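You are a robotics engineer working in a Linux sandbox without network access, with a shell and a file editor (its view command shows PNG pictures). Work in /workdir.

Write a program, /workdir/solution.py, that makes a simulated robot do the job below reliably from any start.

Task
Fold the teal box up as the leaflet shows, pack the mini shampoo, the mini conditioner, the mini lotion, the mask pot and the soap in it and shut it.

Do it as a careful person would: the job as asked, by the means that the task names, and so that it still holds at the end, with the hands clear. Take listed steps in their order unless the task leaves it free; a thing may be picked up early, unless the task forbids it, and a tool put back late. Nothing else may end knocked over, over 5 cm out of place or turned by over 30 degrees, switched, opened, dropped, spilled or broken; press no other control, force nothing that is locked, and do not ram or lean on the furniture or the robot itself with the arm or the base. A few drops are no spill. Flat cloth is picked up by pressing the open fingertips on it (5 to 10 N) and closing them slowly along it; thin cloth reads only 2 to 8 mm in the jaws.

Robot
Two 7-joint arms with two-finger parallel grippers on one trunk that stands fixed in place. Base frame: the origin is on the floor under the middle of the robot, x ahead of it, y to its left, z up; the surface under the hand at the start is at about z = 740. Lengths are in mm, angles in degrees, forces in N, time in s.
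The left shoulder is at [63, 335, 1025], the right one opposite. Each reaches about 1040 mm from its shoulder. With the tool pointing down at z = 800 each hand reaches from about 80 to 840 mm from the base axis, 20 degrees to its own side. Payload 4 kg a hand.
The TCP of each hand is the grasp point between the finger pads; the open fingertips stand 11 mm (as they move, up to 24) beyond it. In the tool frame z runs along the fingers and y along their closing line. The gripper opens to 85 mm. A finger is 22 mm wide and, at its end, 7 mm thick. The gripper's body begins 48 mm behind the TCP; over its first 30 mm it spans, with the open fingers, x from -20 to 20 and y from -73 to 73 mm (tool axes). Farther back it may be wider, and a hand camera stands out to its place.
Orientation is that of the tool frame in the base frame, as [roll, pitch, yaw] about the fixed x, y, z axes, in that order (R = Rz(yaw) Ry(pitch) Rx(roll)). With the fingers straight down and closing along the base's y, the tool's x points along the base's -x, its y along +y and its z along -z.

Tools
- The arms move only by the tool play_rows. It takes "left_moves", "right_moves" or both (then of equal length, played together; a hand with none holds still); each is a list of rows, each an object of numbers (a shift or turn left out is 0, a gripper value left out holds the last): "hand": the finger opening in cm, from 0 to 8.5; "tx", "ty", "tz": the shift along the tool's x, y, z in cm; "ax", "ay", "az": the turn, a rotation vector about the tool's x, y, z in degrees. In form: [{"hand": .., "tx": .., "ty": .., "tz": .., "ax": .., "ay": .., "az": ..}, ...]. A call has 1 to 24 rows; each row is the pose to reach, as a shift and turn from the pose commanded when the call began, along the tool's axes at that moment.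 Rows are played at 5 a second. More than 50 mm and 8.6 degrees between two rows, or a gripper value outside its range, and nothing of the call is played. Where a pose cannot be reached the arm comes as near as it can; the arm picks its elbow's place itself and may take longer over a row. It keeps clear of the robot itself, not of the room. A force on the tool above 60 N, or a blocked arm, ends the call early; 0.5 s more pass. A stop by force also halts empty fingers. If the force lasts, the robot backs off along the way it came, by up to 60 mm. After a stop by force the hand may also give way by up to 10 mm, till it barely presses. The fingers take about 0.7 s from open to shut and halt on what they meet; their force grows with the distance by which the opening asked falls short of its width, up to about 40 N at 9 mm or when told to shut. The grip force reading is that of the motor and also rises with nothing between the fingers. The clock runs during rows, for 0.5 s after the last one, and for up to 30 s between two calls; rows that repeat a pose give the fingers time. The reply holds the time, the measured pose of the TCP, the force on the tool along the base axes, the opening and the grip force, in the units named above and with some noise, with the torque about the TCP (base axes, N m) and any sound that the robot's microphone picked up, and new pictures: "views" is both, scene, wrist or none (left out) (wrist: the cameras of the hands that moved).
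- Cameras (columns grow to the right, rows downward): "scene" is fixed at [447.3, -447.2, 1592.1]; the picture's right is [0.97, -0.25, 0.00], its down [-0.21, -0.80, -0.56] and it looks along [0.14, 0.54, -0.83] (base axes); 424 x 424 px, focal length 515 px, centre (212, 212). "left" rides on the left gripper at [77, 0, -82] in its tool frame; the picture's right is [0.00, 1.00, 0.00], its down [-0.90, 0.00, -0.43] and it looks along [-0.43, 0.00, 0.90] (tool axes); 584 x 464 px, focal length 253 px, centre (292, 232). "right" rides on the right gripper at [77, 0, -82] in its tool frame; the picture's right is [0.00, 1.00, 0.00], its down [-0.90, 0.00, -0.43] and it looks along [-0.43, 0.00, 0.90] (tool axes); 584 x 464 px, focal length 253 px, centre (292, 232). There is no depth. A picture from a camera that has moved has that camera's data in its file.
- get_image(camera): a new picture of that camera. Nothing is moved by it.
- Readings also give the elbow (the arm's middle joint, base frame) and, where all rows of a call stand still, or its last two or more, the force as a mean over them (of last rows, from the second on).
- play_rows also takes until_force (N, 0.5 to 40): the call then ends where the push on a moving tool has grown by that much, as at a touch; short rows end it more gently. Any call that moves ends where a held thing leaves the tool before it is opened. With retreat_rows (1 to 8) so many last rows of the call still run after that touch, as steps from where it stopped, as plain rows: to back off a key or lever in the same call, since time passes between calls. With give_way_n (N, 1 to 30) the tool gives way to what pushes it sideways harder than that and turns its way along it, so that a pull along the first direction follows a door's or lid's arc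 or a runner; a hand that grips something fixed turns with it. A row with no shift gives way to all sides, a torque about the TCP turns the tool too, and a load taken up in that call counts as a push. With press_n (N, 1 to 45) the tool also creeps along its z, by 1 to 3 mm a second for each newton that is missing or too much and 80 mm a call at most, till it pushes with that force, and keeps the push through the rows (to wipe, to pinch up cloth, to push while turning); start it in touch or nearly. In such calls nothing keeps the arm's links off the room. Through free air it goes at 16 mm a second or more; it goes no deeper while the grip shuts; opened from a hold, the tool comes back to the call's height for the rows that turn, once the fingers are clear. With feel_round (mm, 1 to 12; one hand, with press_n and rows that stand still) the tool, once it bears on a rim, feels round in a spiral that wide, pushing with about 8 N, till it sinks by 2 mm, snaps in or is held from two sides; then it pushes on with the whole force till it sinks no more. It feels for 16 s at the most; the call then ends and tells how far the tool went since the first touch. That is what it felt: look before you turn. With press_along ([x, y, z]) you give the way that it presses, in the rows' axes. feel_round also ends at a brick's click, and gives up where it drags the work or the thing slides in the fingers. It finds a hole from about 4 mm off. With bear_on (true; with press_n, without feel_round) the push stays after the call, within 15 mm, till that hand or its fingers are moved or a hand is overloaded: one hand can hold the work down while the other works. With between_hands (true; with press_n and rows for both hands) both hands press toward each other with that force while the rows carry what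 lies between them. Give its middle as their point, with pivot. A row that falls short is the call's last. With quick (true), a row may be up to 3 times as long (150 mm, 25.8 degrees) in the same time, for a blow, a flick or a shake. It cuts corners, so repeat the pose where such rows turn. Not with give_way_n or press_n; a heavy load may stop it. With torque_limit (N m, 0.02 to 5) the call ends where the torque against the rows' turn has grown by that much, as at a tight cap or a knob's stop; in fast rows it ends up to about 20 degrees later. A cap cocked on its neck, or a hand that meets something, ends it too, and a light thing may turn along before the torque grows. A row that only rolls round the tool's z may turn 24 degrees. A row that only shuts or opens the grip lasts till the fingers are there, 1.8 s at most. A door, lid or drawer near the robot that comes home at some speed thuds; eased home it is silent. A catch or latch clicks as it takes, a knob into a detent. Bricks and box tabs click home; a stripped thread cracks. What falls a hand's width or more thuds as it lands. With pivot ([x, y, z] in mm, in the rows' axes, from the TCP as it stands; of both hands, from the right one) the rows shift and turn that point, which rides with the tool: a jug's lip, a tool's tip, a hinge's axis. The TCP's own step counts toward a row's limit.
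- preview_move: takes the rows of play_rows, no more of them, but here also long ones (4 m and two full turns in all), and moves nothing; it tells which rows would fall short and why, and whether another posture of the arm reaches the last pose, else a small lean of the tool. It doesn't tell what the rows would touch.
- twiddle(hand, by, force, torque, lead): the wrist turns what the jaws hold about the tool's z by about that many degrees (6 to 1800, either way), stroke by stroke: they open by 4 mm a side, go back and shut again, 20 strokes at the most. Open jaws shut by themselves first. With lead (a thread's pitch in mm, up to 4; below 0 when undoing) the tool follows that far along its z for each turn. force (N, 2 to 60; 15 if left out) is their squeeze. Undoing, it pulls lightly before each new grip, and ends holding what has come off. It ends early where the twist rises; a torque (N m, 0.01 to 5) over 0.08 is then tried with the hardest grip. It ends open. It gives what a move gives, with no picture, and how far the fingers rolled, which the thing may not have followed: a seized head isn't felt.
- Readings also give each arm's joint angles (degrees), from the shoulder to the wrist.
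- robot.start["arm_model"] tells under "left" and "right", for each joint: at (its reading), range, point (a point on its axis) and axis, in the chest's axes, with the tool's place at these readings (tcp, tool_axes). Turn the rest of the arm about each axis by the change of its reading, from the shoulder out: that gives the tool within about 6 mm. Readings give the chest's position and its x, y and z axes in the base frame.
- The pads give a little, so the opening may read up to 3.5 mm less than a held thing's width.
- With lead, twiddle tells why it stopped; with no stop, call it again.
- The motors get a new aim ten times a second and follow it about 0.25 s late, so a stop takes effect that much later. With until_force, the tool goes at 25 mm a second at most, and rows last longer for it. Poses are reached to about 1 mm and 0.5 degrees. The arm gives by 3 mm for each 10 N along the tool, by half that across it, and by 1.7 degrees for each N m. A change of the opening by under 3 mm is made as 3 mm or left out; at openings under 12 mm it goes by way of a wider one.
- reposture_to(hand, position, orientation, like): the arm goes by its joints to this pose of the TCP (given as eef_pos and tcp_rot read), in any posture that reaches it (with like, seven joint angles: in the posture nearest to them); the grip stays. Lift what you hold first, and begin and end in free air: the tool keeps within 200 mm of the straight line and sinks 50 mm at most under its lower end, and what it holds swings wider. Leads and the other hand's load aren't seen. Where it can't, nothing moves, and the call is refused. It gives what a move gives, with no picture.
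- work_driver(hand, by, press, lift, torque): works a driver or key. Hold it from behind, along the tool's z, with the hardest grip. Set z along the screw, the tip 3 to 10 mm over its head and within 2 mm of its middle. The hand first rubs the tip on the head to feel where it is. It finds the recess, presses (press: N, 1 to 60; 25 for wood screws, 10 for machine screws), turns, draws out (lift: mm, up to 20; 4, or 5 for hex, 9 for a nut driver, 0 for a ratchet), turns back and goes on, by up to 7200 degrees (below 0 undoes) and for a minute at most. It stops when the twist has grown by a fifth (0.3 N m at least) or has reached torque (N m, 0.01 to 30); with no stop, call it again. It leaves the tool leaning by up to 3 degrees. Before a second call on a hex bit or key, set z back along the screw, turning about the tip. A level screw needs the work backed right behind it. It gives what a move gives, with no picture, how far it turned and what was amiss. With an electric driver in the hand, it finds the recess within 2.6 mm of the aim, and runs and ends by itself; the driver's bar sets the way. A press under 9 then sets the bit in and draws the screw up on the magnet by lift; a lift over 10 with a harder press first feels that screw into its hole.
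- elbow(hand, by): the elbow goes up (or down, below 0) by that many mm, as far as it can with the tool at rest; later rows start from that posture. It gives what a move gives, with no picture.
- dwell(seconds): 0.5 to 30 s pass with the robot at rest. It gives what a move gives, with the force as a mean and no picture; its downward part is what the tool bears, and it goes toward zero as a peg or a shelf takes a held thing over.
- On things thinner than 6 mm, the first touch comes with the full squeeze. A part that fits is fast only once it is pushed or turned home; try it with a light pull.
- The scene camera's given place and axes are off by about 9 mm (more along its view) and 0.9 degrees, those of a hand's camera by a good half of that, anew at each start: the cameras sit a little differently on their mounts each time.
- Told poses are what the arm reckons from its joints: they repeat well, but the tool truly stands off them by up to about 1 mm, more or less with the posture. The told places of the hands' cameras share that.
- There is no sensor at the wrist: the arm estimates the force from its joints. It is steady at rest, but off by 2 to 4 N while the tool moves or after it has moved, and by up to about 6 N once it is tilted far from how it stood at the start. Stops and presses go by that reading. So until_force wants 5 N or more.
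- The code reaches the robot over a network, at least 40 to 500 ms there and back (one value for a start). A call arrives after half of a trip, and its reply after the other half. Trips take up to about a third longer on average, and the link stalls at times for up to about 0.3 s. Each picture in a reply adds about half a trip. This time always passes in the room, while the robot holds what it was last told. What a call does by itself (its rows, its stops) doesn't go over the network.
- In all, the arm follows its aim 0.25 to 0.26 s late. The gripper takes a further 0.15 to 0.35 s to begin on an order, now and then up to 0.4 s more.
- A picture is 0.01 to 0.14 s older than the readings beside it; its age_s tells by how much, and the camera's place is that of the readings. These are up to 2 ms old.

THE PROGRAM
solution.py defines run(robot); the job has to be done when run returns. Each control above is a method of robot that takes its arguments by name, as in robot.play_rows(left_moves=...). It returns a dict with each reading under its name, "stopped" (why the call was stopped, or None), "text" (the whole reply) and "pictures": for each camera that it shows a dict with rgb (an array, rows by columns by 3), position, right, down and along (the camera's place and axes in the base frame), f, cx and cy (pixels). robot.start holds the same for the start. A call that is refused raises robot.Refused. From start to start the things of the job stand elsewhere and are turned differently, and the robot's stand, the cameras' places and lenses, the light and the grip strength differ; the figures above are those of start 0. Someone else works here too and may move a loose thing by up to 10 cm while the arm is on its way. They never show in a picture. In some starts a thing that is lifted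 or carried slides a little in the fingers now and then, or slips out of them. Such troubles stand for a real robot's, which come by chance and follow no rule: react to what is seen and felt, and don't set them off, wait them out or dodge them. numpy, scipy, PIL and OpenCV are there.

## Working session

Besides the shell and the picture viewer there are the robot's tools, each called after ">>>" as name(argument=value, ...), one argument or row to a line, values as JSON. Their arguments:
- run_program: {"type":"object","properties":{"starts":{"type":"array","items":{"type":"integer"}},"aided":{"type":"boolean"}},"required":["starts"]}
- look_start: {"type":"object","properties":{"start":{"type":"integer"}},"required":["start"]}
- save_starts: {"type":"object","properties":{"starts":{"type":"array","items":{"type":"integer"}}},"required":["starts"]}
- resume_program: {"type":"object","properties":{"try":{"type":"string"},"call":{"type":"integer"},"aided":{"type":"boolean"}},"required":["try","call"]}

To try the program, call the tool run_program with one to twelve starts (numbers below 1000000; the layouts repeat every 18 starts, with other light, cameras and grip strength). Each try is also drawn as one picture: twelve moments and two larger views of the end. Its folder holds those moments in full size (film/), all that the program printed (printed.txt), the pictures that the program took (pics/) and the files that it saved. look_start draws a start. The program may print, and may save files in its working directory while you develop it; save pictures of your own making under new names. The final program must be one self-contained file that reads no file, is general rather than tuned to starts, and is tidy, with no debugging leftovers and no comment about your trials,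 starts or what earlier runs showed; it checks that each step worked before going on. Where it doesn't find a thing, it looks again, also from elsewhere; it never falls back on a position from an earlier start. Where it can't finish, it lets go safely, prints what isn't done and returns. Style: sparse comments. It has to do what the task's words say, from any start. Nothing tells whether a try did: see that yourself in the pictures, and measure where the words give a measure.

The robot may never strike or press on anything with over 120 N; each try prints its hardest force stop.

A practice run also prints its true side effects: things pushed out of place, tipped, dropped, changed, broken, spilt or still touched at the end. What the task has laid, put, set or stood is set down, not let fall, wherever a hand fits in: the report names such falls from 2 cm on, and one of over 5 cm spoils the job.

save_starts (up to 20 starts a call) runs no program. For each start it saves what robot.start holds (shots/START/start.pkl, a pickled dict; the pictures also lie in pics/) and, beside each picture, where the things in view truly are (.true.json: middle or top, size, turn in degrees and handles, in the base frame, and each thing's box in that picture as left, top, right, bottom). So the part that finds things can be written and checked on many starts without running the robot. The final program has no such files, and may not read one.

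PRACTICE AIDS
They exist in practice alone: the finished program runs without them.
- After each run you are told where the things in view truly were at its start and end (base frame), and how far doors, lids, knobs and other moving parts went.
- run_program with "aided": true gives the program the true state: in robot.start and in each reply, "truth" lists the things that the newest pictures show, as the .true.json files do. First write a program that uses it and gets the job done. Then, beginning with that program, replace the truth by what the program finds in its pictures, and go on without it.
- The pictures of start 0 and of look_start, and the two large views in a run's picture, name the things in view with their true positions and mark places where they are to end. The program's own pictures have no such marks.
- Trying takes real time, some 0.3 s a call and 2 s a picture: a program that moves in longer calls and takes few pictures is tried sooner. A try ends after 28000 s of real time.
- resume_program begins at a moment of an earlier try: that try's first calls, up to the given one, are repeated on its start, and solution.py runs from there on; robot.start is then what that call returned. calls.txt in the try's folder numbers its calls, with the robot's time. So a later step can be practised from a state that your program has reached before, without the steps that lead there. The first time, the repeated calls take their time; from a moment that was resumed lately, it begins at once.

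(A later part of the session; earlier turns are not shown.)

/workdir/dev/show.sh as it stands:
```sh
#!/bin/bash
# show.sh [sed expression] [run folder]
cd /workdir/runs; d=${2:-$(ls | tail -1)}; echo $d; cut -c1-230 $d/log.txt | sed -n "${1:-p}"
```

```bash
cd /workdir/dev; cat carton.py see.py items.py
```

```text
def mirrored(half):
    return half + [(-x, y) for x, y in reversed(half)]


def panel_table():
    """name: (parent, a point of its crease, the way it reaches out, outline), all in the flat blank."""
    inner = [(48, -182.5), (48.5, -185.4), (80.5, -185.4), (81, -182.5), (110.4, -182.5), (113.1, -134.5)]
    panels = {
        "base": (None, (0, 0), (0, 1), mirrored([(116.5, -76.5), (116.5, 76.5)])),
        "front wall": ("base", (0, -76.5), (0, -1), mirrored([(116.5, -127.7), (116.5, -76.5)])),
        "wall top": ("front wall", (0, -127.7), (0, -1), mirrored([(113.1, -134.5), (113.1, -127.7)])),
        "inner wall": ("wall top", (0, -134.5), (0, -1), mirrored(inner)),
        "back wall": ("base", (0, 76.5), (0, 1), mirrored([(116.5, 76.5), (116.5, 127.5)])),
        "lid": ("back wall", (0, 127.5), (0, 1), mirrored([(112.3, 127.5), (112.3, 270.6)])),
        "lid flap": ("lid", (0, 270.6), (0, 1), mirrored([(107.1, 270.6), (94.8, 314.1)])),
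    }
    ear = [(119.5, 73), (165.1, 73), (165.1, 112.4), (155.1, 132.2), (119.5, 132.2)]
    wing = [(112.3, 134.8), (124.3, 139.5), (135.6, 149.3), (154.5, 181.3), (154.5, 248), (112.3, 264.8)]
    for side, s in (("right", 1), ("left", -1)):
        flip = lambda points: [(s * x, y) for x, y in points][::s]
        panels[f"{side} side"] = ("base", (s * 116.5, 0), (s, 0), flip([(116.5, -73), (167, -73), (167, 73), (116.5, 73)]))
        panels[f"{side} back ear"] = (f"{side} side", (s * 142.5, 73), (0, 1), flip(ear))
        panels[f"{side} front ear"] = (f"{side} side", (s * 142.5, -73), (0, -1), flip([(x, -y) for x, y in ear[::-1]]))
        panels[f"{side} lid wing"] = ("lid", (s * 112.3, 203), (s, 0), flip(wing))
    return panels


def outline_pieces():
    """The outlines of panels and slots in short pieces: their panel, ends, outward normal, and whether they are the blank's cut edge."""
    outlines = [np.array(panel[3], np.float32) for panel in PANELS.values()]
    pieces = []
    for index, outline in [*enumerate(outlines), *((0, np.array(slot)) for slot in SLOTS)]:
        for a, b in zip(outline, np.roll(outline, -1, 0)):
            normal = unit([b[1] - a[1], a[0] - b[0]])
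            ends = np.linspace(a, b, int(np.linalg.norm(b - a) // 9) + 2)
            for p, q in zip(ends, ends[1:]):
                beyond = tuple(map(float, (p + q) / 2 + normal))
                cut = all(cv2.pointPolygonTest(other, beyond, False) < 0 for other in outlines)
                pieces.append((index, [[*p, 0], [*q, 0]], [*normal, 0], cut))
    return [np.array(column) for column in zip(*pieces)]


def carried_by(names):
    """For each panel, whether it moves with one of the named creases."""
    moved = set(names)
    for name, (parent, *_) in PANELS.items():
        if parent in moved:
            moved.add(name)
    return np.array([name in moved for name in PANELS])


PANELS = panel_table()
CREASES = list(PANELS)[1:]
SLOTS = [[(s * 46.5, -71.3), (s * 82.5, -71.3), (s * 82.5, -66.8), (s * 46.5, -66.8)] for s in (1, -1)]
PIECE_PANEL, PIECE_ENDS, PIECE_NORMAL, PIECE_CUT = outline_pieces()
PANEL_BOUNDS = np.array([[np.min(panel[3], 0), np.max(panel[3], 0)] for panel in PANELS.values()])
FACE = UP * 1.5


class Carton(dict):
    """The box: where it lies (x, y, yaw, on a table at z) and how far each crease is folded, by name."""

    def but(self, changes):
        return Carton({**self, **changes})

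    def way(self, x, y, z=0.0):
        return rot(UP, self["yaw"]) @ np.array([x, y, z], float)

    def at(self, x, y, z=0.0):
        return np.array([self["x"], self["y"], self["z"]]) + self.way(x, y, z)

    def local(self, p):
        return (np.asarray(p) - self.at(0, 0)) @ rot(UP, self["yaw"])

    def placings(self):
        """For each panel, the turn and shift that take it from the flat blank (mid-card at z = 0) to the room."""
        placed = {"base": (rot(UP, self["yaw"]), self.at(0, 0) + FACE)}
        for name, (parent, crease, out, _) in list(PANELS.items())[1:]:
            R, t = placed[parent]
            turn, crease = rot([out[1], -out[0], 0], self[name]), np.array([*crease, 0.0])
            placed[name] = R @ turn, t + R @ (crease - turn @ crease)
        return placed

    def stacked(self):
        return [np.array(column) for column in zip(*self.placings().values())]

    def points(self, flat, panel):
        R, t = self.stacked()
        return np.einsum("nij,nj->ni", R[panel], flat) + t[panel]

    def in_sight(self, points, eye):
        """Which of the points no panel hides from the eye."""
        R, t = self.stacked()
        p = np.einsum("kji,nkj->nki", R, points[:, None] - t)
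        e = np.einsum("kji,kj->ki", R, eye - t)
        share = p[..., 2] / (p[..., 2] - e[:, 2] + 1e-9)
        hit = (p + (e - p) * share[..., None])[..., :2]
        within = ((hit > PANEL_BOUNDS[:, 0] + 1) & (hit < PANEL_BOUNDS[:, 1] - 1)).all(-1)
        return ~(within & (share > 0) & (share < 1) & (np.abs(p[..., 2]) > 1.6)).any(1)


def flat_blank(x, y, yaw, z):
    return Carton(dict.fromkeys(CREASES, 0.0), x=x, y=y, yaw=yaw, z=z)


TABLE_TINT = np.array([1.07, 1.0, 0.82], np.float32)
FOOT_SHADOW = 2.6


def sample(image, pixels):
    u, v = np.moveaxis(np.asarray(pixels, np.float32), -1, 0)
    return cv2.remap(image, u, v, cv2.INTER_LINEAR, borderMode=cv2.BORDER_CONSTANT, borderValue=(np.nan,) * 4)


def disc(size):
    return cv2.getStructuringElement(cv2.MORPH_ELLIPSE, (size, size))


def table_colour(pictures):
    """The commonest bright, warm colour in the pictures."""
    rgb = np.concatenate([np.asarray(p["rgb"], np.float32)[:280:4, ::4].reshape(-1, 3) for p in pictures])
    rgb = rgb[rgb[:, 0] > np.percentile(rgb[:, 0], 65)]
    return np.median(rgb, 0)


class Camera:
    """A hand camera: how it really sits on its mount (turn, shift), and the gains that undo its colour cast."""

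    def __init__(self, pictures):
        self.mount = np.zeros(6)
        self.gain = TABLE_TINT / table_colour(pictures)


class View:
    """One picture, sorted into teal, not teal and unknown (the robot and other grey things)."""

    def __init__(self, picture, camera):
        self.camera = camera
        self.told = np.array(picture["position"], float), np.array([picture[k] for k in ("right", "down", "along")], float)
        self.f, self.centre = picture["f"], np.array([picture["cx"], picture["cy"]]) - 0.5
        self.rgb = cv2.GaussianBlur(np.asarray(picture["rgb"], np.float32), (0, 0), 0.7) * camera.gain
        r, g, b = cv2.split(self.rgb)
        total = r + g + b + 0.08
        self.teal = np.clip(((g + b) / 2 - r) / total / 0.18 + 0.25, 0, 1)
        grey = (self.teal < 0.65) & (((r - b) / total < 0.04) | (total < 0.8)) | (total < 0.33)
        unknown = cv2.dilate(cv2.morphologyEx(grey.astype(np.uint8), cv2.MORPH_OPEN, disc(9)), disc(5)) > 0
        self.teal[unknown] = np.nan
        parts = cv2.connectedComponents(unknown[250:].astype(np.uint8))[1]
        self.clear = np.ones(total.shape, bool)
        self.clear[250:] = cv2.dilate(np.isin(parts, parts[-1][parts[-1] > 0]).astype(np.uint8), disc(9)) == 0
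        logs = np.log((self.rgb + 0.05) / (TABLE_TINT + 0.05))
        self.light = logs[..., 1]
        self.tint = logs[..., 0] - self.light + 1j * (logs[..., 2] - self.light)

    def pose(self, mount=None):
        mount = self.camera.mount if mount is None else mount
        position, axes = self.told
        return position + mount[3:] @ axes, from_rotvec(mount[:3]).T @ axes

    def ahead(self, points, mount=None):
        eye, axes = self.pose(mount)
        return (points - eye) @ axes.T

    def pixels(self, ahead):
        return ahead[..., :2] / np.maximum(ahead[..., 2:], 1.0) * self.f + self.centre

    def project(self, points, mount=None):
        return self.pixels(self.ahead(points, mount))

    def on_level(self, pixels, z):
        eye, axes = self.pose()
        rays = np.c_[(pixels - self.centre) / self.f, np.ones(len(pixels))] @ axes
        return eye + rays * (z - eye[2]) / np.minimum(rays[:, 2:], -1e-3)

    def fill(self, canvas, ahead, value):
        if ahead[:, 2].min() < 20:
            kept = []
            for a, b in zip(ahead, np.roll(ahead, -1, 0)):
                kept += [a] * int(a[2] >= 20)
                if (a[2] < 20) != (b[2] < 20):
                    kept.append(a + (b - a) * (20 - a[2]) / (b[2] - a[2]))
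            if len(kept) < 3:
                return
            ahead = np.array(kept)
        cv2.fillPoly(canvas, [np.int32((self.pixels(ahead) * 2 + 0.5) * 8)], value, cv2.LINE_8, 3)

    def render(self, box):
        """Where this picture would show teal."""
        height, width = self.teal.shape
        canvas = np.zeros((2 * height, 2 * width), np.uint8)
        eye, axes = self.pose()
        R, t = box.stacked()
        for k, panel in enumerate(PANELS.values()):
            face = FACE * np.sign((eye - t[k]) @ R[k][:, 2])
            self.fill(canvas, ((np.c_[panel[3], np.zeros(len(panel[3]))] + face) @ R[k].T + t[k] - eye) @ axes.T, 255)
        for slot in SLOTS:
            corners = np.c_[slot, np.full(4, 1.5)] @ R[0].T + t[0]
            if box["wall top"] < 80 and unit(eye - corners[0])[2] > 0.65 and box.in_sight(corners, eye).all():
                self.fill(canvas, (corners - eye) @ axes.T, 0)
        panel = PIECE_PANEL[PIECE_CUT]
        strips = np.concatenate([PIECE_ENDS[PIECE_CUT] + FACE, PIECE_ENDS[PIECE_CUT][:, ::-1] - FACE], 1)
        strips = np.einsum("nij,nkj->nki", R[panel], strips) + t[panel, None]
        middles = strips.mean(1)
        facing = np.einsum("nij,nj,ni->n", R[panel], PIECE_NORMAL[PIECE_CUT], eye - middles) > 0
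        for strip in (strips[facing & box.in_sight(middles, eye)] - eye) @ axes.T:
            self.fill(canvas, strip, 0)
        return cv2.resize(canvas, (width, height), interpolation=cv2.INTER_AREA).astype(np.float32) / 255

    def mismatch(self, box):
        return np.nansum((cv2.blur(self.render(box), (3, 3)) - self.teal) ** 2)

    def edges(self, box, reach):
        """Model edge points in sight, their normals in the picture, and where along these the picture has them."""
        eye = self.pose()[0]
        R, t = box.stacked()
        face = np.sign(np.einsum("kj,kj->k", eye - t, R[:, :, 2]))[PIECE_PANEL, None] * FACE
        flat = PIECE_ENDS.mean(1) + face
        points = box.points(flat, PIECE_PANEL)
        pixels = self.project(points)
        tangent = self.project(box.points(PIECE_ENDS[:, 0] + face, PIECE_PANEL)) - pixels
        normal = tangent[:, ::-1] * [1, -1] / (np.linalg.norm(tangent, axis=1, keepdims=True) + 1e-9)
        line = lambda half: pixels[:, None] + normal[:, None] * np.arange(-half, half + 1)[:, None]
        model = np.diff(sample(cv2.GaussianBlur(self.render(box), (0, 0), 0.8), line(4)), axis=1)
        seen = np.diff(sample(self.teal, line(reach + 5)), axis=1)
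        strength = (model ** 2).sum(1)
        match = np.einsum("nk,nsk->ns", model, np.lib.stride_tricks.sliding_window_view(seen, 8, axis=1))
        expected = (strength > 0.08) & (np.abs(model[:, 2:6]).max(1) > 0.15) & np.isfinite(match[:, reach + 1])
        expected &= (self.ahead(points)[:, 2] > 40) & box.in_sight(points, eye)
        match = np.nan_to_num(match / (strength[:, None] + 1e-6))
        best = (match[:, 1:-1] * (1 - 0.3 * np.abs(np.linspace(-1, 1, 2 * reach + 1)))).argmax(1) + 1
        a, b, c = (match[np.arange(len(best)), best + k] for k in (-1, 0, 1))
        offset = best - reach - 1 + np.clip((c - a) / (2 * np.maximum(2 * b - a - c, 1e-6)), -0.5, 0.5)
        offset[b < 0.35] = np.nan
        foot = ~PIECE_CUT & (face[:, 2] < 0) & (points[:, 2] < box["z"] + 5)
        offset -= foot * np.sign(model.sum(1)) * FOOT_SHADOW * self.f / np.maximum(self.ahead(points)[:, 2], 40)
        return PIECE_PANEL[expected], flat[expected], normal[expected], offset[expected]


def fit(box, views, spreads, reaches, cameras=(), doubtful=()):
    """Fits the named numbers of the box, and the mounts of `cameras`, to the edges of the panels that are not in doubt.

    Gives the number of edge points found and expected."""
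    names, count = list(spreads), len(spreads)
    spread = np.r_[list(spreads.values()), np.tile([0.5, 0.5, 0.5, 4, 4, 7], len(cameras))]
    moved = np.r_[np.zeros(count), np.ravel([camera.mount for camera in cameras])]
    for reach in reaches:
        H, g = np.diag(spread ** -2.0), -moved / spread ** 2
        support = np.zeros(2)
        for view in views:
            panel, flat, normal, offset = view.edges(box, reach)
            support += np.sum(np.abs(offset) < 2.2), len(offset)
            used = np.isfinite(offset) & ~carried_by(doubtful)[panel]
            panel, flat, normal, offset = (a[used] for a in (panel, flat, normal, offset))
            points = box.points(flat, panel)
            pixels = view.project(points)
            J = np.zeros((len(offset), len(spread)))
            for k, name in enumerate(names):
                J[:, k] = ((view.project(box.but({name: box[name] + 0.01}).points(flat, panel)) - pixels) * normal).sum(1) / 0.01
            if view.camera in cameras:
                for k, nudge in enumerate(np.eye(6) * 0.01, count + 6 * cameras.index(view.camera)):
                    J[:, k] = ((view.project(points, view.camera.mount + nudge) - pixels) * normal).sum(1) / 0.01
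            weight = 0.3 / (1 + (offset / (0.4 * reach)) ** 2) ** 1.5
            H += J.T @ (J * weight[:, None])
            g += J.T @ (offset * weight)
        step = np.linalg.solve(H, g)
        moved += step
        for name, change in zip(names, step):
            box[name] += change
        for camera, change in zip(cameras, step[count:].reshape(-1, 6)):
            camera.mount += change
    return support


def scan(box, views, name, low, high, step=4.0):
    """Sets one number of the box to the value that best explains the pictures, staying put on a tie."""
    values = np.arange(low, high + 1e-6, step)
    costs = [sum(view.mismatch(box.but({name: v})) for view in views) + 0.2 * abs(v - box[name]) for v in values]
    box[name] = float(values[int(np.argmin(costs))])


class Plan:
    """A grid over the table, for looking at pictures from above."""

    def __init__(self, low, high, cell):
        self.cell = cell
        self.xy = np.stack(np.meshgrid(*(np.arange(a, b, cell) for a, b in zip(low, high)), indexing="ij"), -1)

    def pixels(self, view, z):
        return view.project(np.dstack([self.xy, np.full(self.xy.shape[:2], z)]))

    def layers(self, views, images, z):
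        return np.array([sample(np.where(view.clear.reshape(view.clear.shape + (1,) * (image.ndim - 2)), image, np.nan).astype(np.float32),
                                self.pixels(view, z)) for view, image in zip(views, images)])

    def mean(self, views, images, z):
        seen = self.layers(views, images, z)
        return (np.nansum(seen, 0) / np.maximum(np.isfinite(seen).sum(0), 1)).astype(np.float32)

    def cells(self, xy):
        return np.int32(np.round((np.asarray(xy)[..., :2] - self.xy[0, 0]) / self.cell))[..., ::-1]

    def shape(self, polygons):
        mask = np.zeros(self.xy.shape[:2], np.uint8)
        for polygon in polygons:
            cv2.fillPoly(mask, [self.cells(polygon)], 1)
        return mask


def footprint(box):
    return [np.c_[panel[3], np.zeros(len(panel[3]))] @ R.T + t for panel, (R, t) in zip(PANELS.values(), box.placings().values())]


def search_box(box, views, yaws):
    """Slides and turns the box's footprint over the teal that the pictures agree on."""
    plan, patch = Plan((-200, -1000), (1300, 1000), 5.0), Plan((-370, -370), (371, 371), 5.0)
    teal = plan.mean(views, [view.teal - 0.5 for view in views], box["z"] + 3)
    best = -np.inf
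    for yaw in yaws:
        shape = patch.shape(footprint(box.but({"x": 0, "y": 0, "yaw": yaw})))
        score = cv2.matchTemplate(teal, (2.0 * shape - cv2.dilate(shape, disc(13))).astype(np.float32), cv2.TM_CCORR)
        if score.max() > best:
            best = score.max()
            x, y = plan.xy[np.unravel_index(score.argmax(), score.shape)] + 370
            box.update(x=x, y=y, yaw=float(yaw))


def bar(x0, x1, half0, half1=None):
    return np.array([(x0, -half0), (x1, -(half1 or half0)), (x1, half1 or half0), (x0, half0)], float)


def circle(radius):
    turn = np.radians(np.arange(0, 360, 15))
    return radius * np.c_[np.cos(turn), np.sin(turn)]


def reach(xy):
    """How far a place on the table is from the nearer shoulder."""
    return np.hypot(xy[..., 0] - SHOULDER[0], np.abs(xy[..., 1]) - SHOULDER[1])


SHOULDER = np.array([63.0, 335.0])
BOTTLE = dict(length=82, width=34, grip=-9, period=360, full=0.7, paint=[bar(-41, -32, 16), bar(6, 14, 17), bar(14, 24, 17, 9)],
              label=[bar(-31, 5, 14)], cap=[bar(25, 41, 9)])
POT = dict(length=43, width=43, grip=0, period=1, full=0.45, paint=[circle(22)], label=[circle(17)], cap=[])
SOAP = dict(length=60, width=40, grip=0, period=180, full=0.8, paint=[bar(-30, 30, 20)], label=[], cap=[])


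class Item:
    """A thing to pack. Its x runs along its length (toward a bottle's cap); `hue` is taken against the table's colour."""

    def __init__(self, name, kind, hue, leeway):
        self.name, self.hue, self.leeway = name, hue, leeway
        self.__dict__.update(kind)
        self.xy, self.yaw, self.packed = None, 0.0, False

    def outline(self, margin=0.0, xy=None, yaw=None):
        corners = bar(-self.length / 2 - margin, self.length / 2 + margin, self.width / 2 + margin)
        return corners @ rot(UP, self.yaw if yaw is None else yaw)[:2, :2].T + (self.xy if xy is None else xy)

    def distance(self, xy):
        if self.period == 1:
            return np.linalg.norm(xy - self.xy, axis=-1) - self.width / 2
        beyond = np.abs((xy - self.xy) @ rot(UP, self.yaw)[:2, :2]) - [self.length / 2, self.width / 2]
        return np.linalg.norm(np.maximum(beyond, 0), axis=-1) + np.minimum(beyond.max(-1), 0)

    def colours(self, view, box):
        """How much each pixel looks like this thing's paint, like a dark cap, and unlike table, label or box."""
        off = wrap(np.degrees(np.angle(view.tint)) - self.hue) / self.leeway
        paint = np.clip(np.abs(view.tint) / 0.14 - 1, 0, 1) * np.exp(-off ** 4)
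        cap = np.clip(-view.light / 0.3 - 2, 0, 1) * np.clip(view.tint.real / 0.1, 0, 1)
        card = (view.teal > 0.9) & (cv2.dilate(view.render(box), disc(15)) > 0)
        return np.dstack([paint, cap, np.clip(np.abs(view.tint) / 0.14 - 1.3, 0, 1) * ~card - 0.7])

    def template(self, cell, yaw):
        patch = Plan((-60, -60), (60.1, 60.1), cell)
        paint, label, cap = (patch.shape([p @ rot(UP, yaw)[:2, :2].T for p in part]) for part in (self.paint, self.label, self.cap))
        whole, paint = paint | label | cap, paint & ~label
        plain = cv2.dilate(whole, disc(int(10 / cell) * 2 + 1)) - whole + label * bool(self.cap)
        share = 0.3 * bool(self.cap)
        return np.dstack([(1 - share) * paint / paint.sum(), share * cap / max(cap.sum(), 1), -0.9 * plain / plain.sum()]).astype(np.float32)

    def match(self, views, maps, plan, z, yaws):
        mean = cv2.GaussianBlur(plan.mean(views, maps, z + 15), (0, 0), 1.5 / plan.cell)
        best = (-1.0, None, 0.0)
        for yaw in yaws:
            score = (cv2.matchTemplate(mean, self.template(plan.cell, yaw), cv2.TM_CCORR) - 0.9 * 0.7) / self.full
            score[reach(plan.xy[:score.shape[0], :score.shape[1]] + 60) > 830] = -1.0
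            if score.max() > best[0]:
                best = (score.max(), plan.xy[np.unravel_index(score.argmax(), score.shape)] + 60, float(yaw))
        return best

    def find(self, views, box, z, low, high):
        """Looks for the thing, lying at level z, between two corners; tells how well it was seen, from 0 to 1."""
        maps = [self.colours(view, box) for view in views]
        _, xy, yaw = self.match(views, maps, Plan(np.array(low) - 60, np.array(high) + 60, 3.0), z, np.arange(0, self.period, 15))
        score, xy, yaw = self.match(views, maps, Plan(xy - 69, xy + 70, 1.0), z, yaw + np.arange(-12, 13, 2) * (self.period > 1))
        if score > 0.3:
            self.xy, self.yaw = xy, yaw
        return score


def wanted_items():
    return [Item("mini shampoo", BOTTLE, 212, 20), Item("mini conditioner", BOTTLE, 302, 16), Item("mini lotion", BOTTLE, 38, 18),
            Item("mask pot", POT, 70, 24), Item("soap", SOAP, 272, 15)]


class Table:
    """Where the table top is bare (the blank and the things to pack aside), and where something else stands on it."""

    def __init__(self, views, box, items):
        self.plan = plan = Plan((0, -900), (1200, 900), 4.0)
        ours = cv2.dilate(plan.shape(footprint(box) + [item.outline(16) for item in items if item.xy is not None]), disc(5))
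        plain = [(np.abs(view.tint) < 0.1) & (view.light - np.percentile(view.light[:270], 80) > -0.45) for view in views]
        rough = [cv2.morphologyEx(cv2.GaussianBlur(view.light, (0, 0), 0.8), cv2.MORPH_GRADIENT, disc(5)) > 0.085 for view in views]
        top = (plan.mean(views, plain, box["z"]) > 0.55) & (plan.mean(views, rough, box["z"]) < 0.4)
        top = cv2.morphologyEx(top.astype(np.uint8) | ours, cv2.MORPH_OPEN, disc(11))
        parts = cv2.connectedComponents(top)[1]
        top = parts == parts[tuple(plan.cells(box.at(0, 0))[::-1])]
        others, sizes = cv2.connectedComponentsWithStats((~top).astype(np.uint8))[1:3]
        top |= sizes[others, cv2.CC_STAT_AREA] < 250
        across = (top & (ours == 0))[:, np.abs(plan.xy[0, :, 1]) < 500].mean(1)
        self.edge = plan.xy[np.argmax(across > 0.25), 0, 0] - 9
        before = plan.xy[..., 0] < self.edge + 12
        self.bare, self.taken = top & ~before, ~top & ~before
        self.free = self.distances(self.taken)

    def distances(self, mask):
        return cv2.distanceTransform((mask == 0).astype(np.uint8), cv2.DIST_L2, 5) * self.plan.cell

    def room(self, xy):
        """How far these places are from whatever else stands on the table."""
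        cells = np.clip(self.plan.cells(xy), 0, np.array(self.free.shape[::-1]) - 1)
        return self.free[cells[..., 1], cells[..., 0]]
```

```bash
cd /workdir/dev; cat dbg.py; cat ed.py; cat mk.sh; ls ../runs | tail -20
```

```text
import sys, pickle, os, time, traceback
np.set_printoptions(precision=0, suppress=True, linewidth=250)
_LOG = open("log.txt", "w")
def log(*a): print(*a, file=_LOG, flush=True)
SHORT = {k: "".join(w[0] for w in k.split()) for k in PANELS}
def fmt(v): return "(" + ",".join("%.0f" % x for x in v) + ")"

class Spy:
    """Counts and logs the calls."""
    def __init__(self, robot, count=0):
        self._r, self.start, self.Refused, self.count, self.job, self.T, self.shown = robot, robot.start, robot.Refused, count, None, {}, {}
        self.T.update({t["name"]: t for t in robot.start.get("truth", [])})
    def __getattr__(self, name):
        f = getattr(self._r, name)
        def call(**kw):
            self.count += 1
            try:
                r = f(**kw)
            except self.Refused as e:
                log(self.count, name, "REFUSED", str(e)[:200]); raise
            self.T.update({t["name"]: t for t in r.get("truth", [])})
            self.note(name, kw, r)
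            return r
        return call
    def true_box(self):
        b = self.T.get("teal box")
        if not b: return None
        box = flat_blank(*b["centre"][:2], b["yaw"], 740.0)
        box.update({k[9:]: v["now"] for k, v in self.T.items() if "now" in v and k.startswith("teal box ")})
        return box
    def changes(self):
        out, tb = [], self.true_box()
        if tb is None: return ""
        now = {SHORT.get(k, k): v for k, v in tb.items()}; now["tilt"] = self.T["teal box"].get("tilt", 0)
            if abs(v - self.shown.get(k, 0)) >= 1.5:
                self.shown[k] = v; out.append("%s=%.0f" % (k, v))
        for k, v in self.T.items():
            if not k.startswith("teal") and "centre" in v:
                c = np.array(v["centre"] + [v.get("tilt", 0)])
                if k in self.shown and np.abs(c - self.shown[k]).max() >= 3: out.append(k.split()[-1] + fmt(c))
                if k not in self.shown or np.abs(c - self.shown[k]).max() >= 3: self.shown[k] = c
        return " ".join(out)
    def note(self, name, kw, r):
        if name == "get_image": return
        fr = [f for f in traceback.extract_stack()[:-2] if f.name not in ("play", "move", "go", "shift", "wait", "<lambda>", "<module>", "run", "dwell", "call", "<listcomp>") and f.filename.endswith("solution.py")]
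        s = "%d t%.0f %s" % (self.count, r["time"], ">".join(f.name for f in fr[-2:]) + ":%d" % fr[-1].lineno if fr else "")
        box = self.job.box
        for h in self.job.rig.hands:
            if h.name + "_moves" in kw or kw.get("hand") == h.name or np.linalg.norm(r[h.name + "_force"]) > 7:
                R = Rotation.from_euler("xyz", r[h.name + "_tcp_rot"], degrees=True).as_matrix()
                gap = r[h.name + "_finger_gap"]
                s += " %s%s" % (h.name[0].upper() if h.name + "_moves" in kw else h.name[0], fmt(box.local(np.array(r[h.name + "_eef_pos"]) + R[:, 2] * tip_length(max(gap, 0)))))
                F = rot(UP, box["yaw"]).T @ r[h.name + "_force"]
                if np.linalg.norm(F) > 4.5: s += "F" + fmt(F)
                if gap > 3: s += "g%.0f" % gap
                m = h.chain.margin(np.array(r[h.name + "_joint angles"]))
                if m.min() < 4: s += " LIMIT%d" % m.argmin()
        if r.get("stopped"): s += " STOP:" + str(r["stopped"])[:70]
        if r.get("heard"): s += " HEARD:" + str(r["heard"])[:70]
        extra = [l for l in r["text"].split("\n") if not l.startswith(("left_", "right_", "time", "chest", "left joints", "right joints", "taken", "stopped", "heard"))]
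        log(s, self.changes(), *[e[:110] for e in extra])

def spy_on_vision(spy):
    refit, find, init = Bench.refit, Item.find, View.__init__
    os.makedirs("looks", exist_ok=True)
    def init2(self, picture, camera):
        init(self, picture, camera); self.picture = picture
    View.__init__ = init2
    def keep(kind, views, box, what):
        pics = [({**v.picture, "rgb": cv2.imencode(".jpg", np.asarray(v.picture["rgb"]), [cv2.IMWRITE_JPEG_QUALITY, 97, cv2.IMWRITE_JPEG_SAMPLING_FACTOR, cv2.IMWRITE_JPEG_SAMPLING_FACTOR_444])[1]}, vars(v.camera)) for v in views]
        tb = spy.true_box(); path = "looks/%04d_%s.pkl" % (spy.count, kind)
        if not os.path.exists(path): pickle.dump(dict(pics=pics, box=box, what=what, true=tb and dict(tb), T=spy.T), open(path, "wb"))
    def refit2(self, views, ranges):
        keep("refit", views, dict(self.box), ranges)
        t0 = time.time(); ok = refit(self, views, ranges); tb = spy.true_box(); b = self.box
        s = "   %d" % spy.count + " SEE %s %d/%d %.1fs" % ("ok" if ok else "BAD", *self.support, time.time() - t0)
        if tb:
            s += " err" + fmt([b["x"] - tb["x"], b["y"] - tb["y"], wrap(b["yaw"] - tb["yaw"])])
            s += " " + " ".join("%s=%.0f/%.0f" % (SHORT[k], b[k], tb[k]) for k in list(PANELS)[1:] if k in ranges or abs(b[k] - tb[k]) > 4)
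        else:
            s += " at" + fmt([b["x"], b["y"], b["yaw"]]) + " " + " ".join("%s=%.0f" % (SHORT[k], b[k]) for k in ranges)
        log(s, spy.changes()); return ok
    def find2(self, views, box, z, low, high):
        if len(views) < 3: keep("find", views, dict(box), (self.name, z, low, high))
        score = find(self, views, box, z, low, high); t = spy.T.get(self.name)
        s = "   %d" % spy.count + " FIND %s %.2f" % (self.name, score)
        if self.xy is not None:
            s += " at" + fmt([*self.xy, self.yaw])
            if t: s += " err" + fmt([*(self.xy - t["centre"][:2]), (self.yaw - t["yaw"] - 90 * bool(self.cap) + self.period / 2) % self.period - self.period / 2])
        log(s); return score
    Bench.refit, Item.find = refit2, find2
    def made(self, *a): log("   !!", type(self).__name__, *a)
    Trouble.__init__ = made

def save(job, spy, tag):
    hands = {h.name: {k: v for k, v in vars(h).items() if k not in ("rig", "camera", "chain")} | {"camera": vars(h.camera)} for h in job.rig.hands}
    table = {k: v for k, v in vars(job.table).items() if k != "plan"}
    rest = {k: v for k, v in vars(job).items() if k not in ("rig", "table", "items", "box", "fore", "aft", "holder")}
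    pickle.dump(dict(count=spy.count, hands=hands, table=table, items=[vars(i) for i in job.items], box=dict(job.box), fore=job.fore.name, holder=job.holder and job.holder.name, rest=rest,
                     start={k: v for k, v in spy.first.items() if k != "pictures"}, last={k: v for k, v in job.rig.last.items() if k != "pictures"}, T=spy.T), open(f"state_{tag}.pkl", "wb"))

def restore(robot, path):
    S = pickle.load(open(path, "rb"))
    spy = Spy(robot, S["count"]); spy.start = spy.first = S["start"]; spy.T = S["T"]
    job = Job(spy); job.rig.last = S["last"]
    vars(job).update(S["rest"])
    for h in job.rig.hands:
        cam = Camera.__new__(Camera); vars(cam).update(S["hands"][h.name].pop("camera")); vars(h).update(S["hands"][h.name]); h.camera = cam
    job.table = Table.__new__(Table); vars(job.table).update(S["table"]); job.table.plan = Plan((0, -900), (1200, 900), 4.0)
    for i, v in zip(job.items, S["items"]): i.xy, i.yaw, i.packed = v["xy"], v["yaw"], v.get("packed", False)
    job.box.update(S["box"])
    job.fore, job.aft = job.rig.hands if S["fore"] == "left" else job.rig.hands[::-1]
    job.holder = S.get("holder") and getattr(job.rig, S["holder"])
    return spy, job

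STEPS = "survey make_room sides back_ears front_ears inner_wall front_wall roll lid_flaps back_wall pack shut".split()

def run(robot):
    steps = STEPS[STEPS.index(FIRST):STEPS.index(LAST) + 1]
    if FIRST == "survey":
        spy = Spy(robot); spy.first = robot.start; job = Job(spy)
    else:
        spy, job = restore(robot, f"/workdir/runs/{FROM}/state_{FIRST}.pkl")
    spy.job = job; spy_on_vision(spy)
    try:
        for step in steps:
            if step != "survey": save(job, spy, step)
            log("=====", step, "after call", spy.count)
            job.attempt(getattr(job, step))
            if step == "survey": log("   box", fmt([job.box["x"], job.box["y"], job.box["yaw"]]), "edge", job.table.edge, "goal", fmt(list(job.work_place()[k] for k in ("x", "y", "yaw"))))
        save(job, spy, (STEPS + ["end"])[STEPS.index(LAST) + 1])
        log("===== DONE", spy.count, job.rig.last["time"])
    except Exception as e:
        log("===== FAILED", spy.count, "".join(traceback.format_exception(e)[-4:]))
    for c in ("left", "right", "scene"): spy.get_image(camera=c)
    spy.shown = {}; log("END", spy.changes())
def sub(path, *pairs):
    s=open(path).read()
    for old,new in pairs:
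        assert s.count(old)==1,(path,s.count(old),old)
        s=s.replace(old,new)
    open(path,'w').write(s)
def cut(path,a,b=None):
    s=open(path).read(); i=s.index(a); return s[i:s.index(b,i)] if b else s[i:]
#!/bin/bash
cd /workdir/dev; cat "$@" > ../solution.py; python3 -m py_compile ../solution.py
050_start8
051_start8
052_start8
053_start8
054_start8
055_start10
055_start11
055_start14
055_start5
056_start11
057_start10
057_start11
057_start14
057_start5
058_start0
058_start1
058_start10
058_start14
058_start2
058_start5
```

```bash
cd /workdir/dev; sed -i 's/("play", "move", "go"/("send", "play", "move", "go"/' dbg.py; ./show.sh '/===== sides/,$p' 058_start2 | cut -c1-200 | head -90
```

```text
058_start2
===== sides after call 71
72 t124 travel>send:261 L(0,-190,129) 
73 t127 travel>send:261 R(1,-1,75) 
74 t128 settle>send:261 R(-1,1,75) 
   76 SEE ok 209/261 0.1s err(0,1,0)  
77 t130 settle>send:261 R(0,0,22) 
78 t130 press>send:261 R(0,-0,9)F(1,0,5) 
79 t132 bear>send:261 R(0,-0,9)F(7,9,43) 
80 t133 bear>send:261 R(0,-0,9)F(2,1,41) 
81 t135 sides>send:261 L(69,-111,129) r(0,-0,9)F(2,1,41) 
82 t136 travel>send:261 L(71,-50,129) r(0,-0,9)F(2,1,41) 
   83 SEE ok 171/186 0.1s err(1,1,0)  
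84 t138 bear>send:261 R(1,-0,9)F(2,1,45) 
85 t139 bear>send:261 R(1,-0,9)F(-2,0,43) 
86 t140 bear>send:261 R(1,0,9)F(-4,-1,43) 
87 t141 bear>send:261 R(1,0,9)F(-5,-2,43) 
88 t143 prise>send:261 L(183,-0,11) r(1,0,9)F(-6,-2,43) 
89 t144 prise>send:261 L(176,0,0)F(6,1,11) r(1,0,9)F(-6,-2,43) 
90 t146 prise>send:261 L(173,0,-0)F(23,3,14) r(1,0,9)F(-6,-2,42) 
91 t147 prise>send:261 L(170,-1,1) STOP:stopped in row 4 (right hand): the force on the tool passed its limit  x=441 yaw=179 stops so far: 1, the hardest at 60 N
92 t150 prise>send:261 L(213,-1,1)  stops so far: 1, the hardest at 60 N
93 t152 travel>send:261 L(70,-50,130)  stops so far: 1, the hardest at 60 N
   94 SEE ok 172/186 0.2s err(2,1,0) rs=4/0 
95 t154 bear>send:261 R(4,0,9)F(6,9,40)  stops so far: 1, the hardest at 60 N
96 t155 bear>send:261 R(4,0,9)F(3,2,38)  stops so far: 1, the hardest at 60 N
97 t156 bear>send:261 R(4,0,9)F(0,-1,39)  stops so far: 1, the hardest at 60 N
98 t157 bear>send:261 R(4,0,9)F(1,1,45)  stops so far: 1, the hardest at 60 N
99 t158 bear>send:261 R(4,1,9)F(-4,-2,41)  stops so far: 1, the hardest at 60 N
100 t159 bear>send:261 R(4,1,9)F(-4,0,44)  stops so far: 1, the hardest at 60 N
101 t160 bear>send:261 R(4,1,9)F(-6,-2,43)  stops so far: 1, the hardest at 60 N
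102 t163 prise>send:261 L(183,0,13) r(4,1,9)F(-6,-2,43)  stops so far: 1, the hardest at 60 N
103 t164 prise>send:261 L(176,0,0)F(5,2,8) r(4,1,9)F(-6,-2,43)  stops so far: 1, the hardest at 60 N
104 t166 prise>send:261 L(173,0,0)F(24,4,10) r(4,1,9)F(-6,-2,42)  stops so far: 1, the hardest at 60 N
105 t167 prise>send:261 L(170,-1,1) STOP:stopped in row 3 (right hand): the force on the tool passed its limit  x=448 stops so far: 2, the hardest at 60 N
106 t168 prise>send:261 L(213,-1,1)  stops so far: 2, the hardest at 60 N
107 t171 travel>send:261 L(71,-49,131)  stops so far: 2, the hardest at 60 N
108 t172 settle>send:261 L(70,-50,129)  stops so far: 2, the hardest at 60 N
   109 SEE ok 161/186 0.2s err(2,1,-0) rs=34/1 
110 t174 bear>send:261 R(10,-0,9)F(6,8,40)  stops so far: 2, the hardest at 60 N
111 t175 bear>send:261 R(10,0,9)F(2,1,38)  stops so far: 2, the hardest at 60 N
112 t176 bear>send:261 R(10,-0,9)F(1,-0,38)  stops so far: 2, the hardest at 60 N
113 t179 bend>send:261 L(181,-21,12) r(10,-0,9)F(1,-0,38)  stops so far: 2, the hardest at 60 N
114 t183 bend>send:261 L(83,-21,11) r(10,-0,9)F(1,0,38)  stops so far: 2, the hardest at 60 N
115 t187 fold_flap>bend:925 r(10,-0,9)F(1,-0,38)  stops so far: 2, the hardest at 60 N
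116 t190 bend>send:261 L(151,-21,32) r(10,-0,9)F(1,-0,38)  stops so far: 2, the hardest at 60 N
117 t192 travel>send:261 L(70,-50,129) r(10,-0,9)F(1,0,39)  stops so far: 2, the hardest at 60 N
   118 SEE ok 162/193 0.3s err(3,1,-0) rs=25/1 rbe=-30/1 rfe=7/0 
119 t195 bend>send:261 L(186,-21,4) r(11,0,9)F(1,0,39)  stops so far: 2, the hardest at 60 N
120 t199 bend>send:261 L(83,-21,9) r(11,0,9)F(1,-0,39)  stops so far: 2, the hardest at 60 N
121 t203 fold_flap>bend:925 r(11,0,9)F(1,-0,38)  stops so far: 2, the hardest at 60 N
122 t206 bend>send:261 L(151,-20,33) r(11,0,9)F(1,-0,38)  stops so far: 2, the hardest at 60 N
123 t208 travel>send:261 L(70,-51,130) r(11,0,9)F(1,-0,38)  stops so far: 2, the hardest at 60 N
   124 SEE ok 159/186 0.2s err(3,1,-0) rs=31/1 rbe=-30/1 rfe=6/0 
125 t211 bend>send:261 L(184,-21,9) r(10,0,9)F(1,0,39)  stops so far: 2, the hardest at 60 N
126 t215 bend>send:261 L(81,-21,6) r(10,0,9)F(1,-0,38)  stops so far: 2, the hardest at 60 N
127 t219 fold_flap>bend:925 r(10,0,9)F(0,-0,38)  stops so far: 2, the hardest at 60 N
128 t222 bend>send:261 L(149,-20,33) r(10,0,9)F(1,-0,38)  stops so far: 2, the hardest at 60 N
129 t224 travel>send:261 L(70,-50,130) r(10,0,9)F(1,0,39)  stops so far: 2, the hardest at 60 N
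   130 SEE ok 163/196 0.3s err(3,1,-0) rs=15/1 rbe=-30/1 rfe=6/0 
131 t225 bear>send:261 R(10,1,9)F(1,1,44)  stops so far: 2, the hardest at 60 N
132 t226 bear>send:261 R(10,1,9)F(-2,-1,43)  stops so far: 2, the hardest at 60 N
133 t227 bear>send:261 R(10,1,9)F(-4,-1,42)  stops so far: 2, the hardest at 60 N
134 t228 bear>send:261 R(10,1,9)F(-6,-1,42)  stops so far: 2, the hardest at 60 N
135 t230 prise>send:261 L(184,-0,12) r(10,1,9)F(-6,-1,42)  stops so far: 2, the hardest at 60 N
136 t232 prise>send:261 L(176,0,0)F(5,0,8) r(10,1,9)F(-6,-1,42)  stops so far: 2, the hardest at 60 N
137 t233 prise>send:261 L(174,0,0)F(26,4,13) r(10,1,9)F(-7,-1,41)  stops so far: 2, the hardest at 60 N
138 t234 prise>send:261 L(171,-2,0) STOP:stopped in row 3 (right hand): the force on the tool passed its limit  x=456 stops so far: 3, the hardest at 60 N
139 t236 prise>send:261 L(212,-1,1)  stops so far: 3, the hardest at 60 N
140 t239 travel>send:261 L(71,-49,130)  stops so far: 3, the hardest at 60 N
   141 SEE ok 156/174 0.1s err(2,1,-0) rs=34/0 rbe=-30/1 rfe=6/0 
142 t241 bear>send:261 R(14,1,9)F(5,8,38)  stops so far: 3, the hardest at 60 N
143 t242 bear>send:261 R(14,1,9)F(2,1,38)  stops so far: 3, the hardest at 60 N
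144 t245 bend>send:261 L(182,-20,12) r(14,1,9)F(2,1,38)  stops so far: 3, the hardest at 60 N
145 t250 bend>send:261 L(80,-20,6) r(14,1,9)F(2,2,38)  stops so far: 3, the hardest at 60 N
146 t253 fold_flap>bend:925 r(14,1,9)F(2,1,38)  stops so far: 3, the hardest at 60 N
147 t256 bend>send:261 L(148,-20,33) r(14,1,9)F(2,1,38)  stops so far: 3, the hardest at 60 N
148 t258 travel>send:261 L(70,-50,130) r(14,1,9)F(2,2,39)  stops so far: 3, the hardest at 60 N
   149 SEE ok 165/192 0.3s err(3,1,-0) rs=13/0 rbe=-30/1 rfe=-10/0 
   !! Trouble the right side does not stay up
===== FAILED 149   File "solution.py", line 970, in sides
    self.fold_flap(self.fore, f"{side} side", (s * 70, -50, 130), upto, 86, (0, -20), (f"{side} front ear", f"{side} back ear"))
    ~~~~~~~~~~~~~~^^^^^^^^^^^^^^^^^^^^^^^^^^^^^^^^^^^^^^^^^^^^^^^^^^^^^^^^^^^^^^^^^^^^^^^^^^^^^^^^^^^^^^^^^^^^^^^^^^^^^^^^^^^^^^
  File "solution.py", line 939, in fold_flap
    for attempt in tries(7, lambda: box[name] >= least, f"the {name} does not stay up"):
                   ~~~~~^^^^^^^^^^^^^^^^^^^^^^^^^^^^^^^^^^^^^^^^^^^^^^^^^^^^^^^^^^^^^^^
  File "solution.py", line 792, in tries
    raise Trouble(complaint)
<run_path>.Trouble: the right side does not stay up
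```

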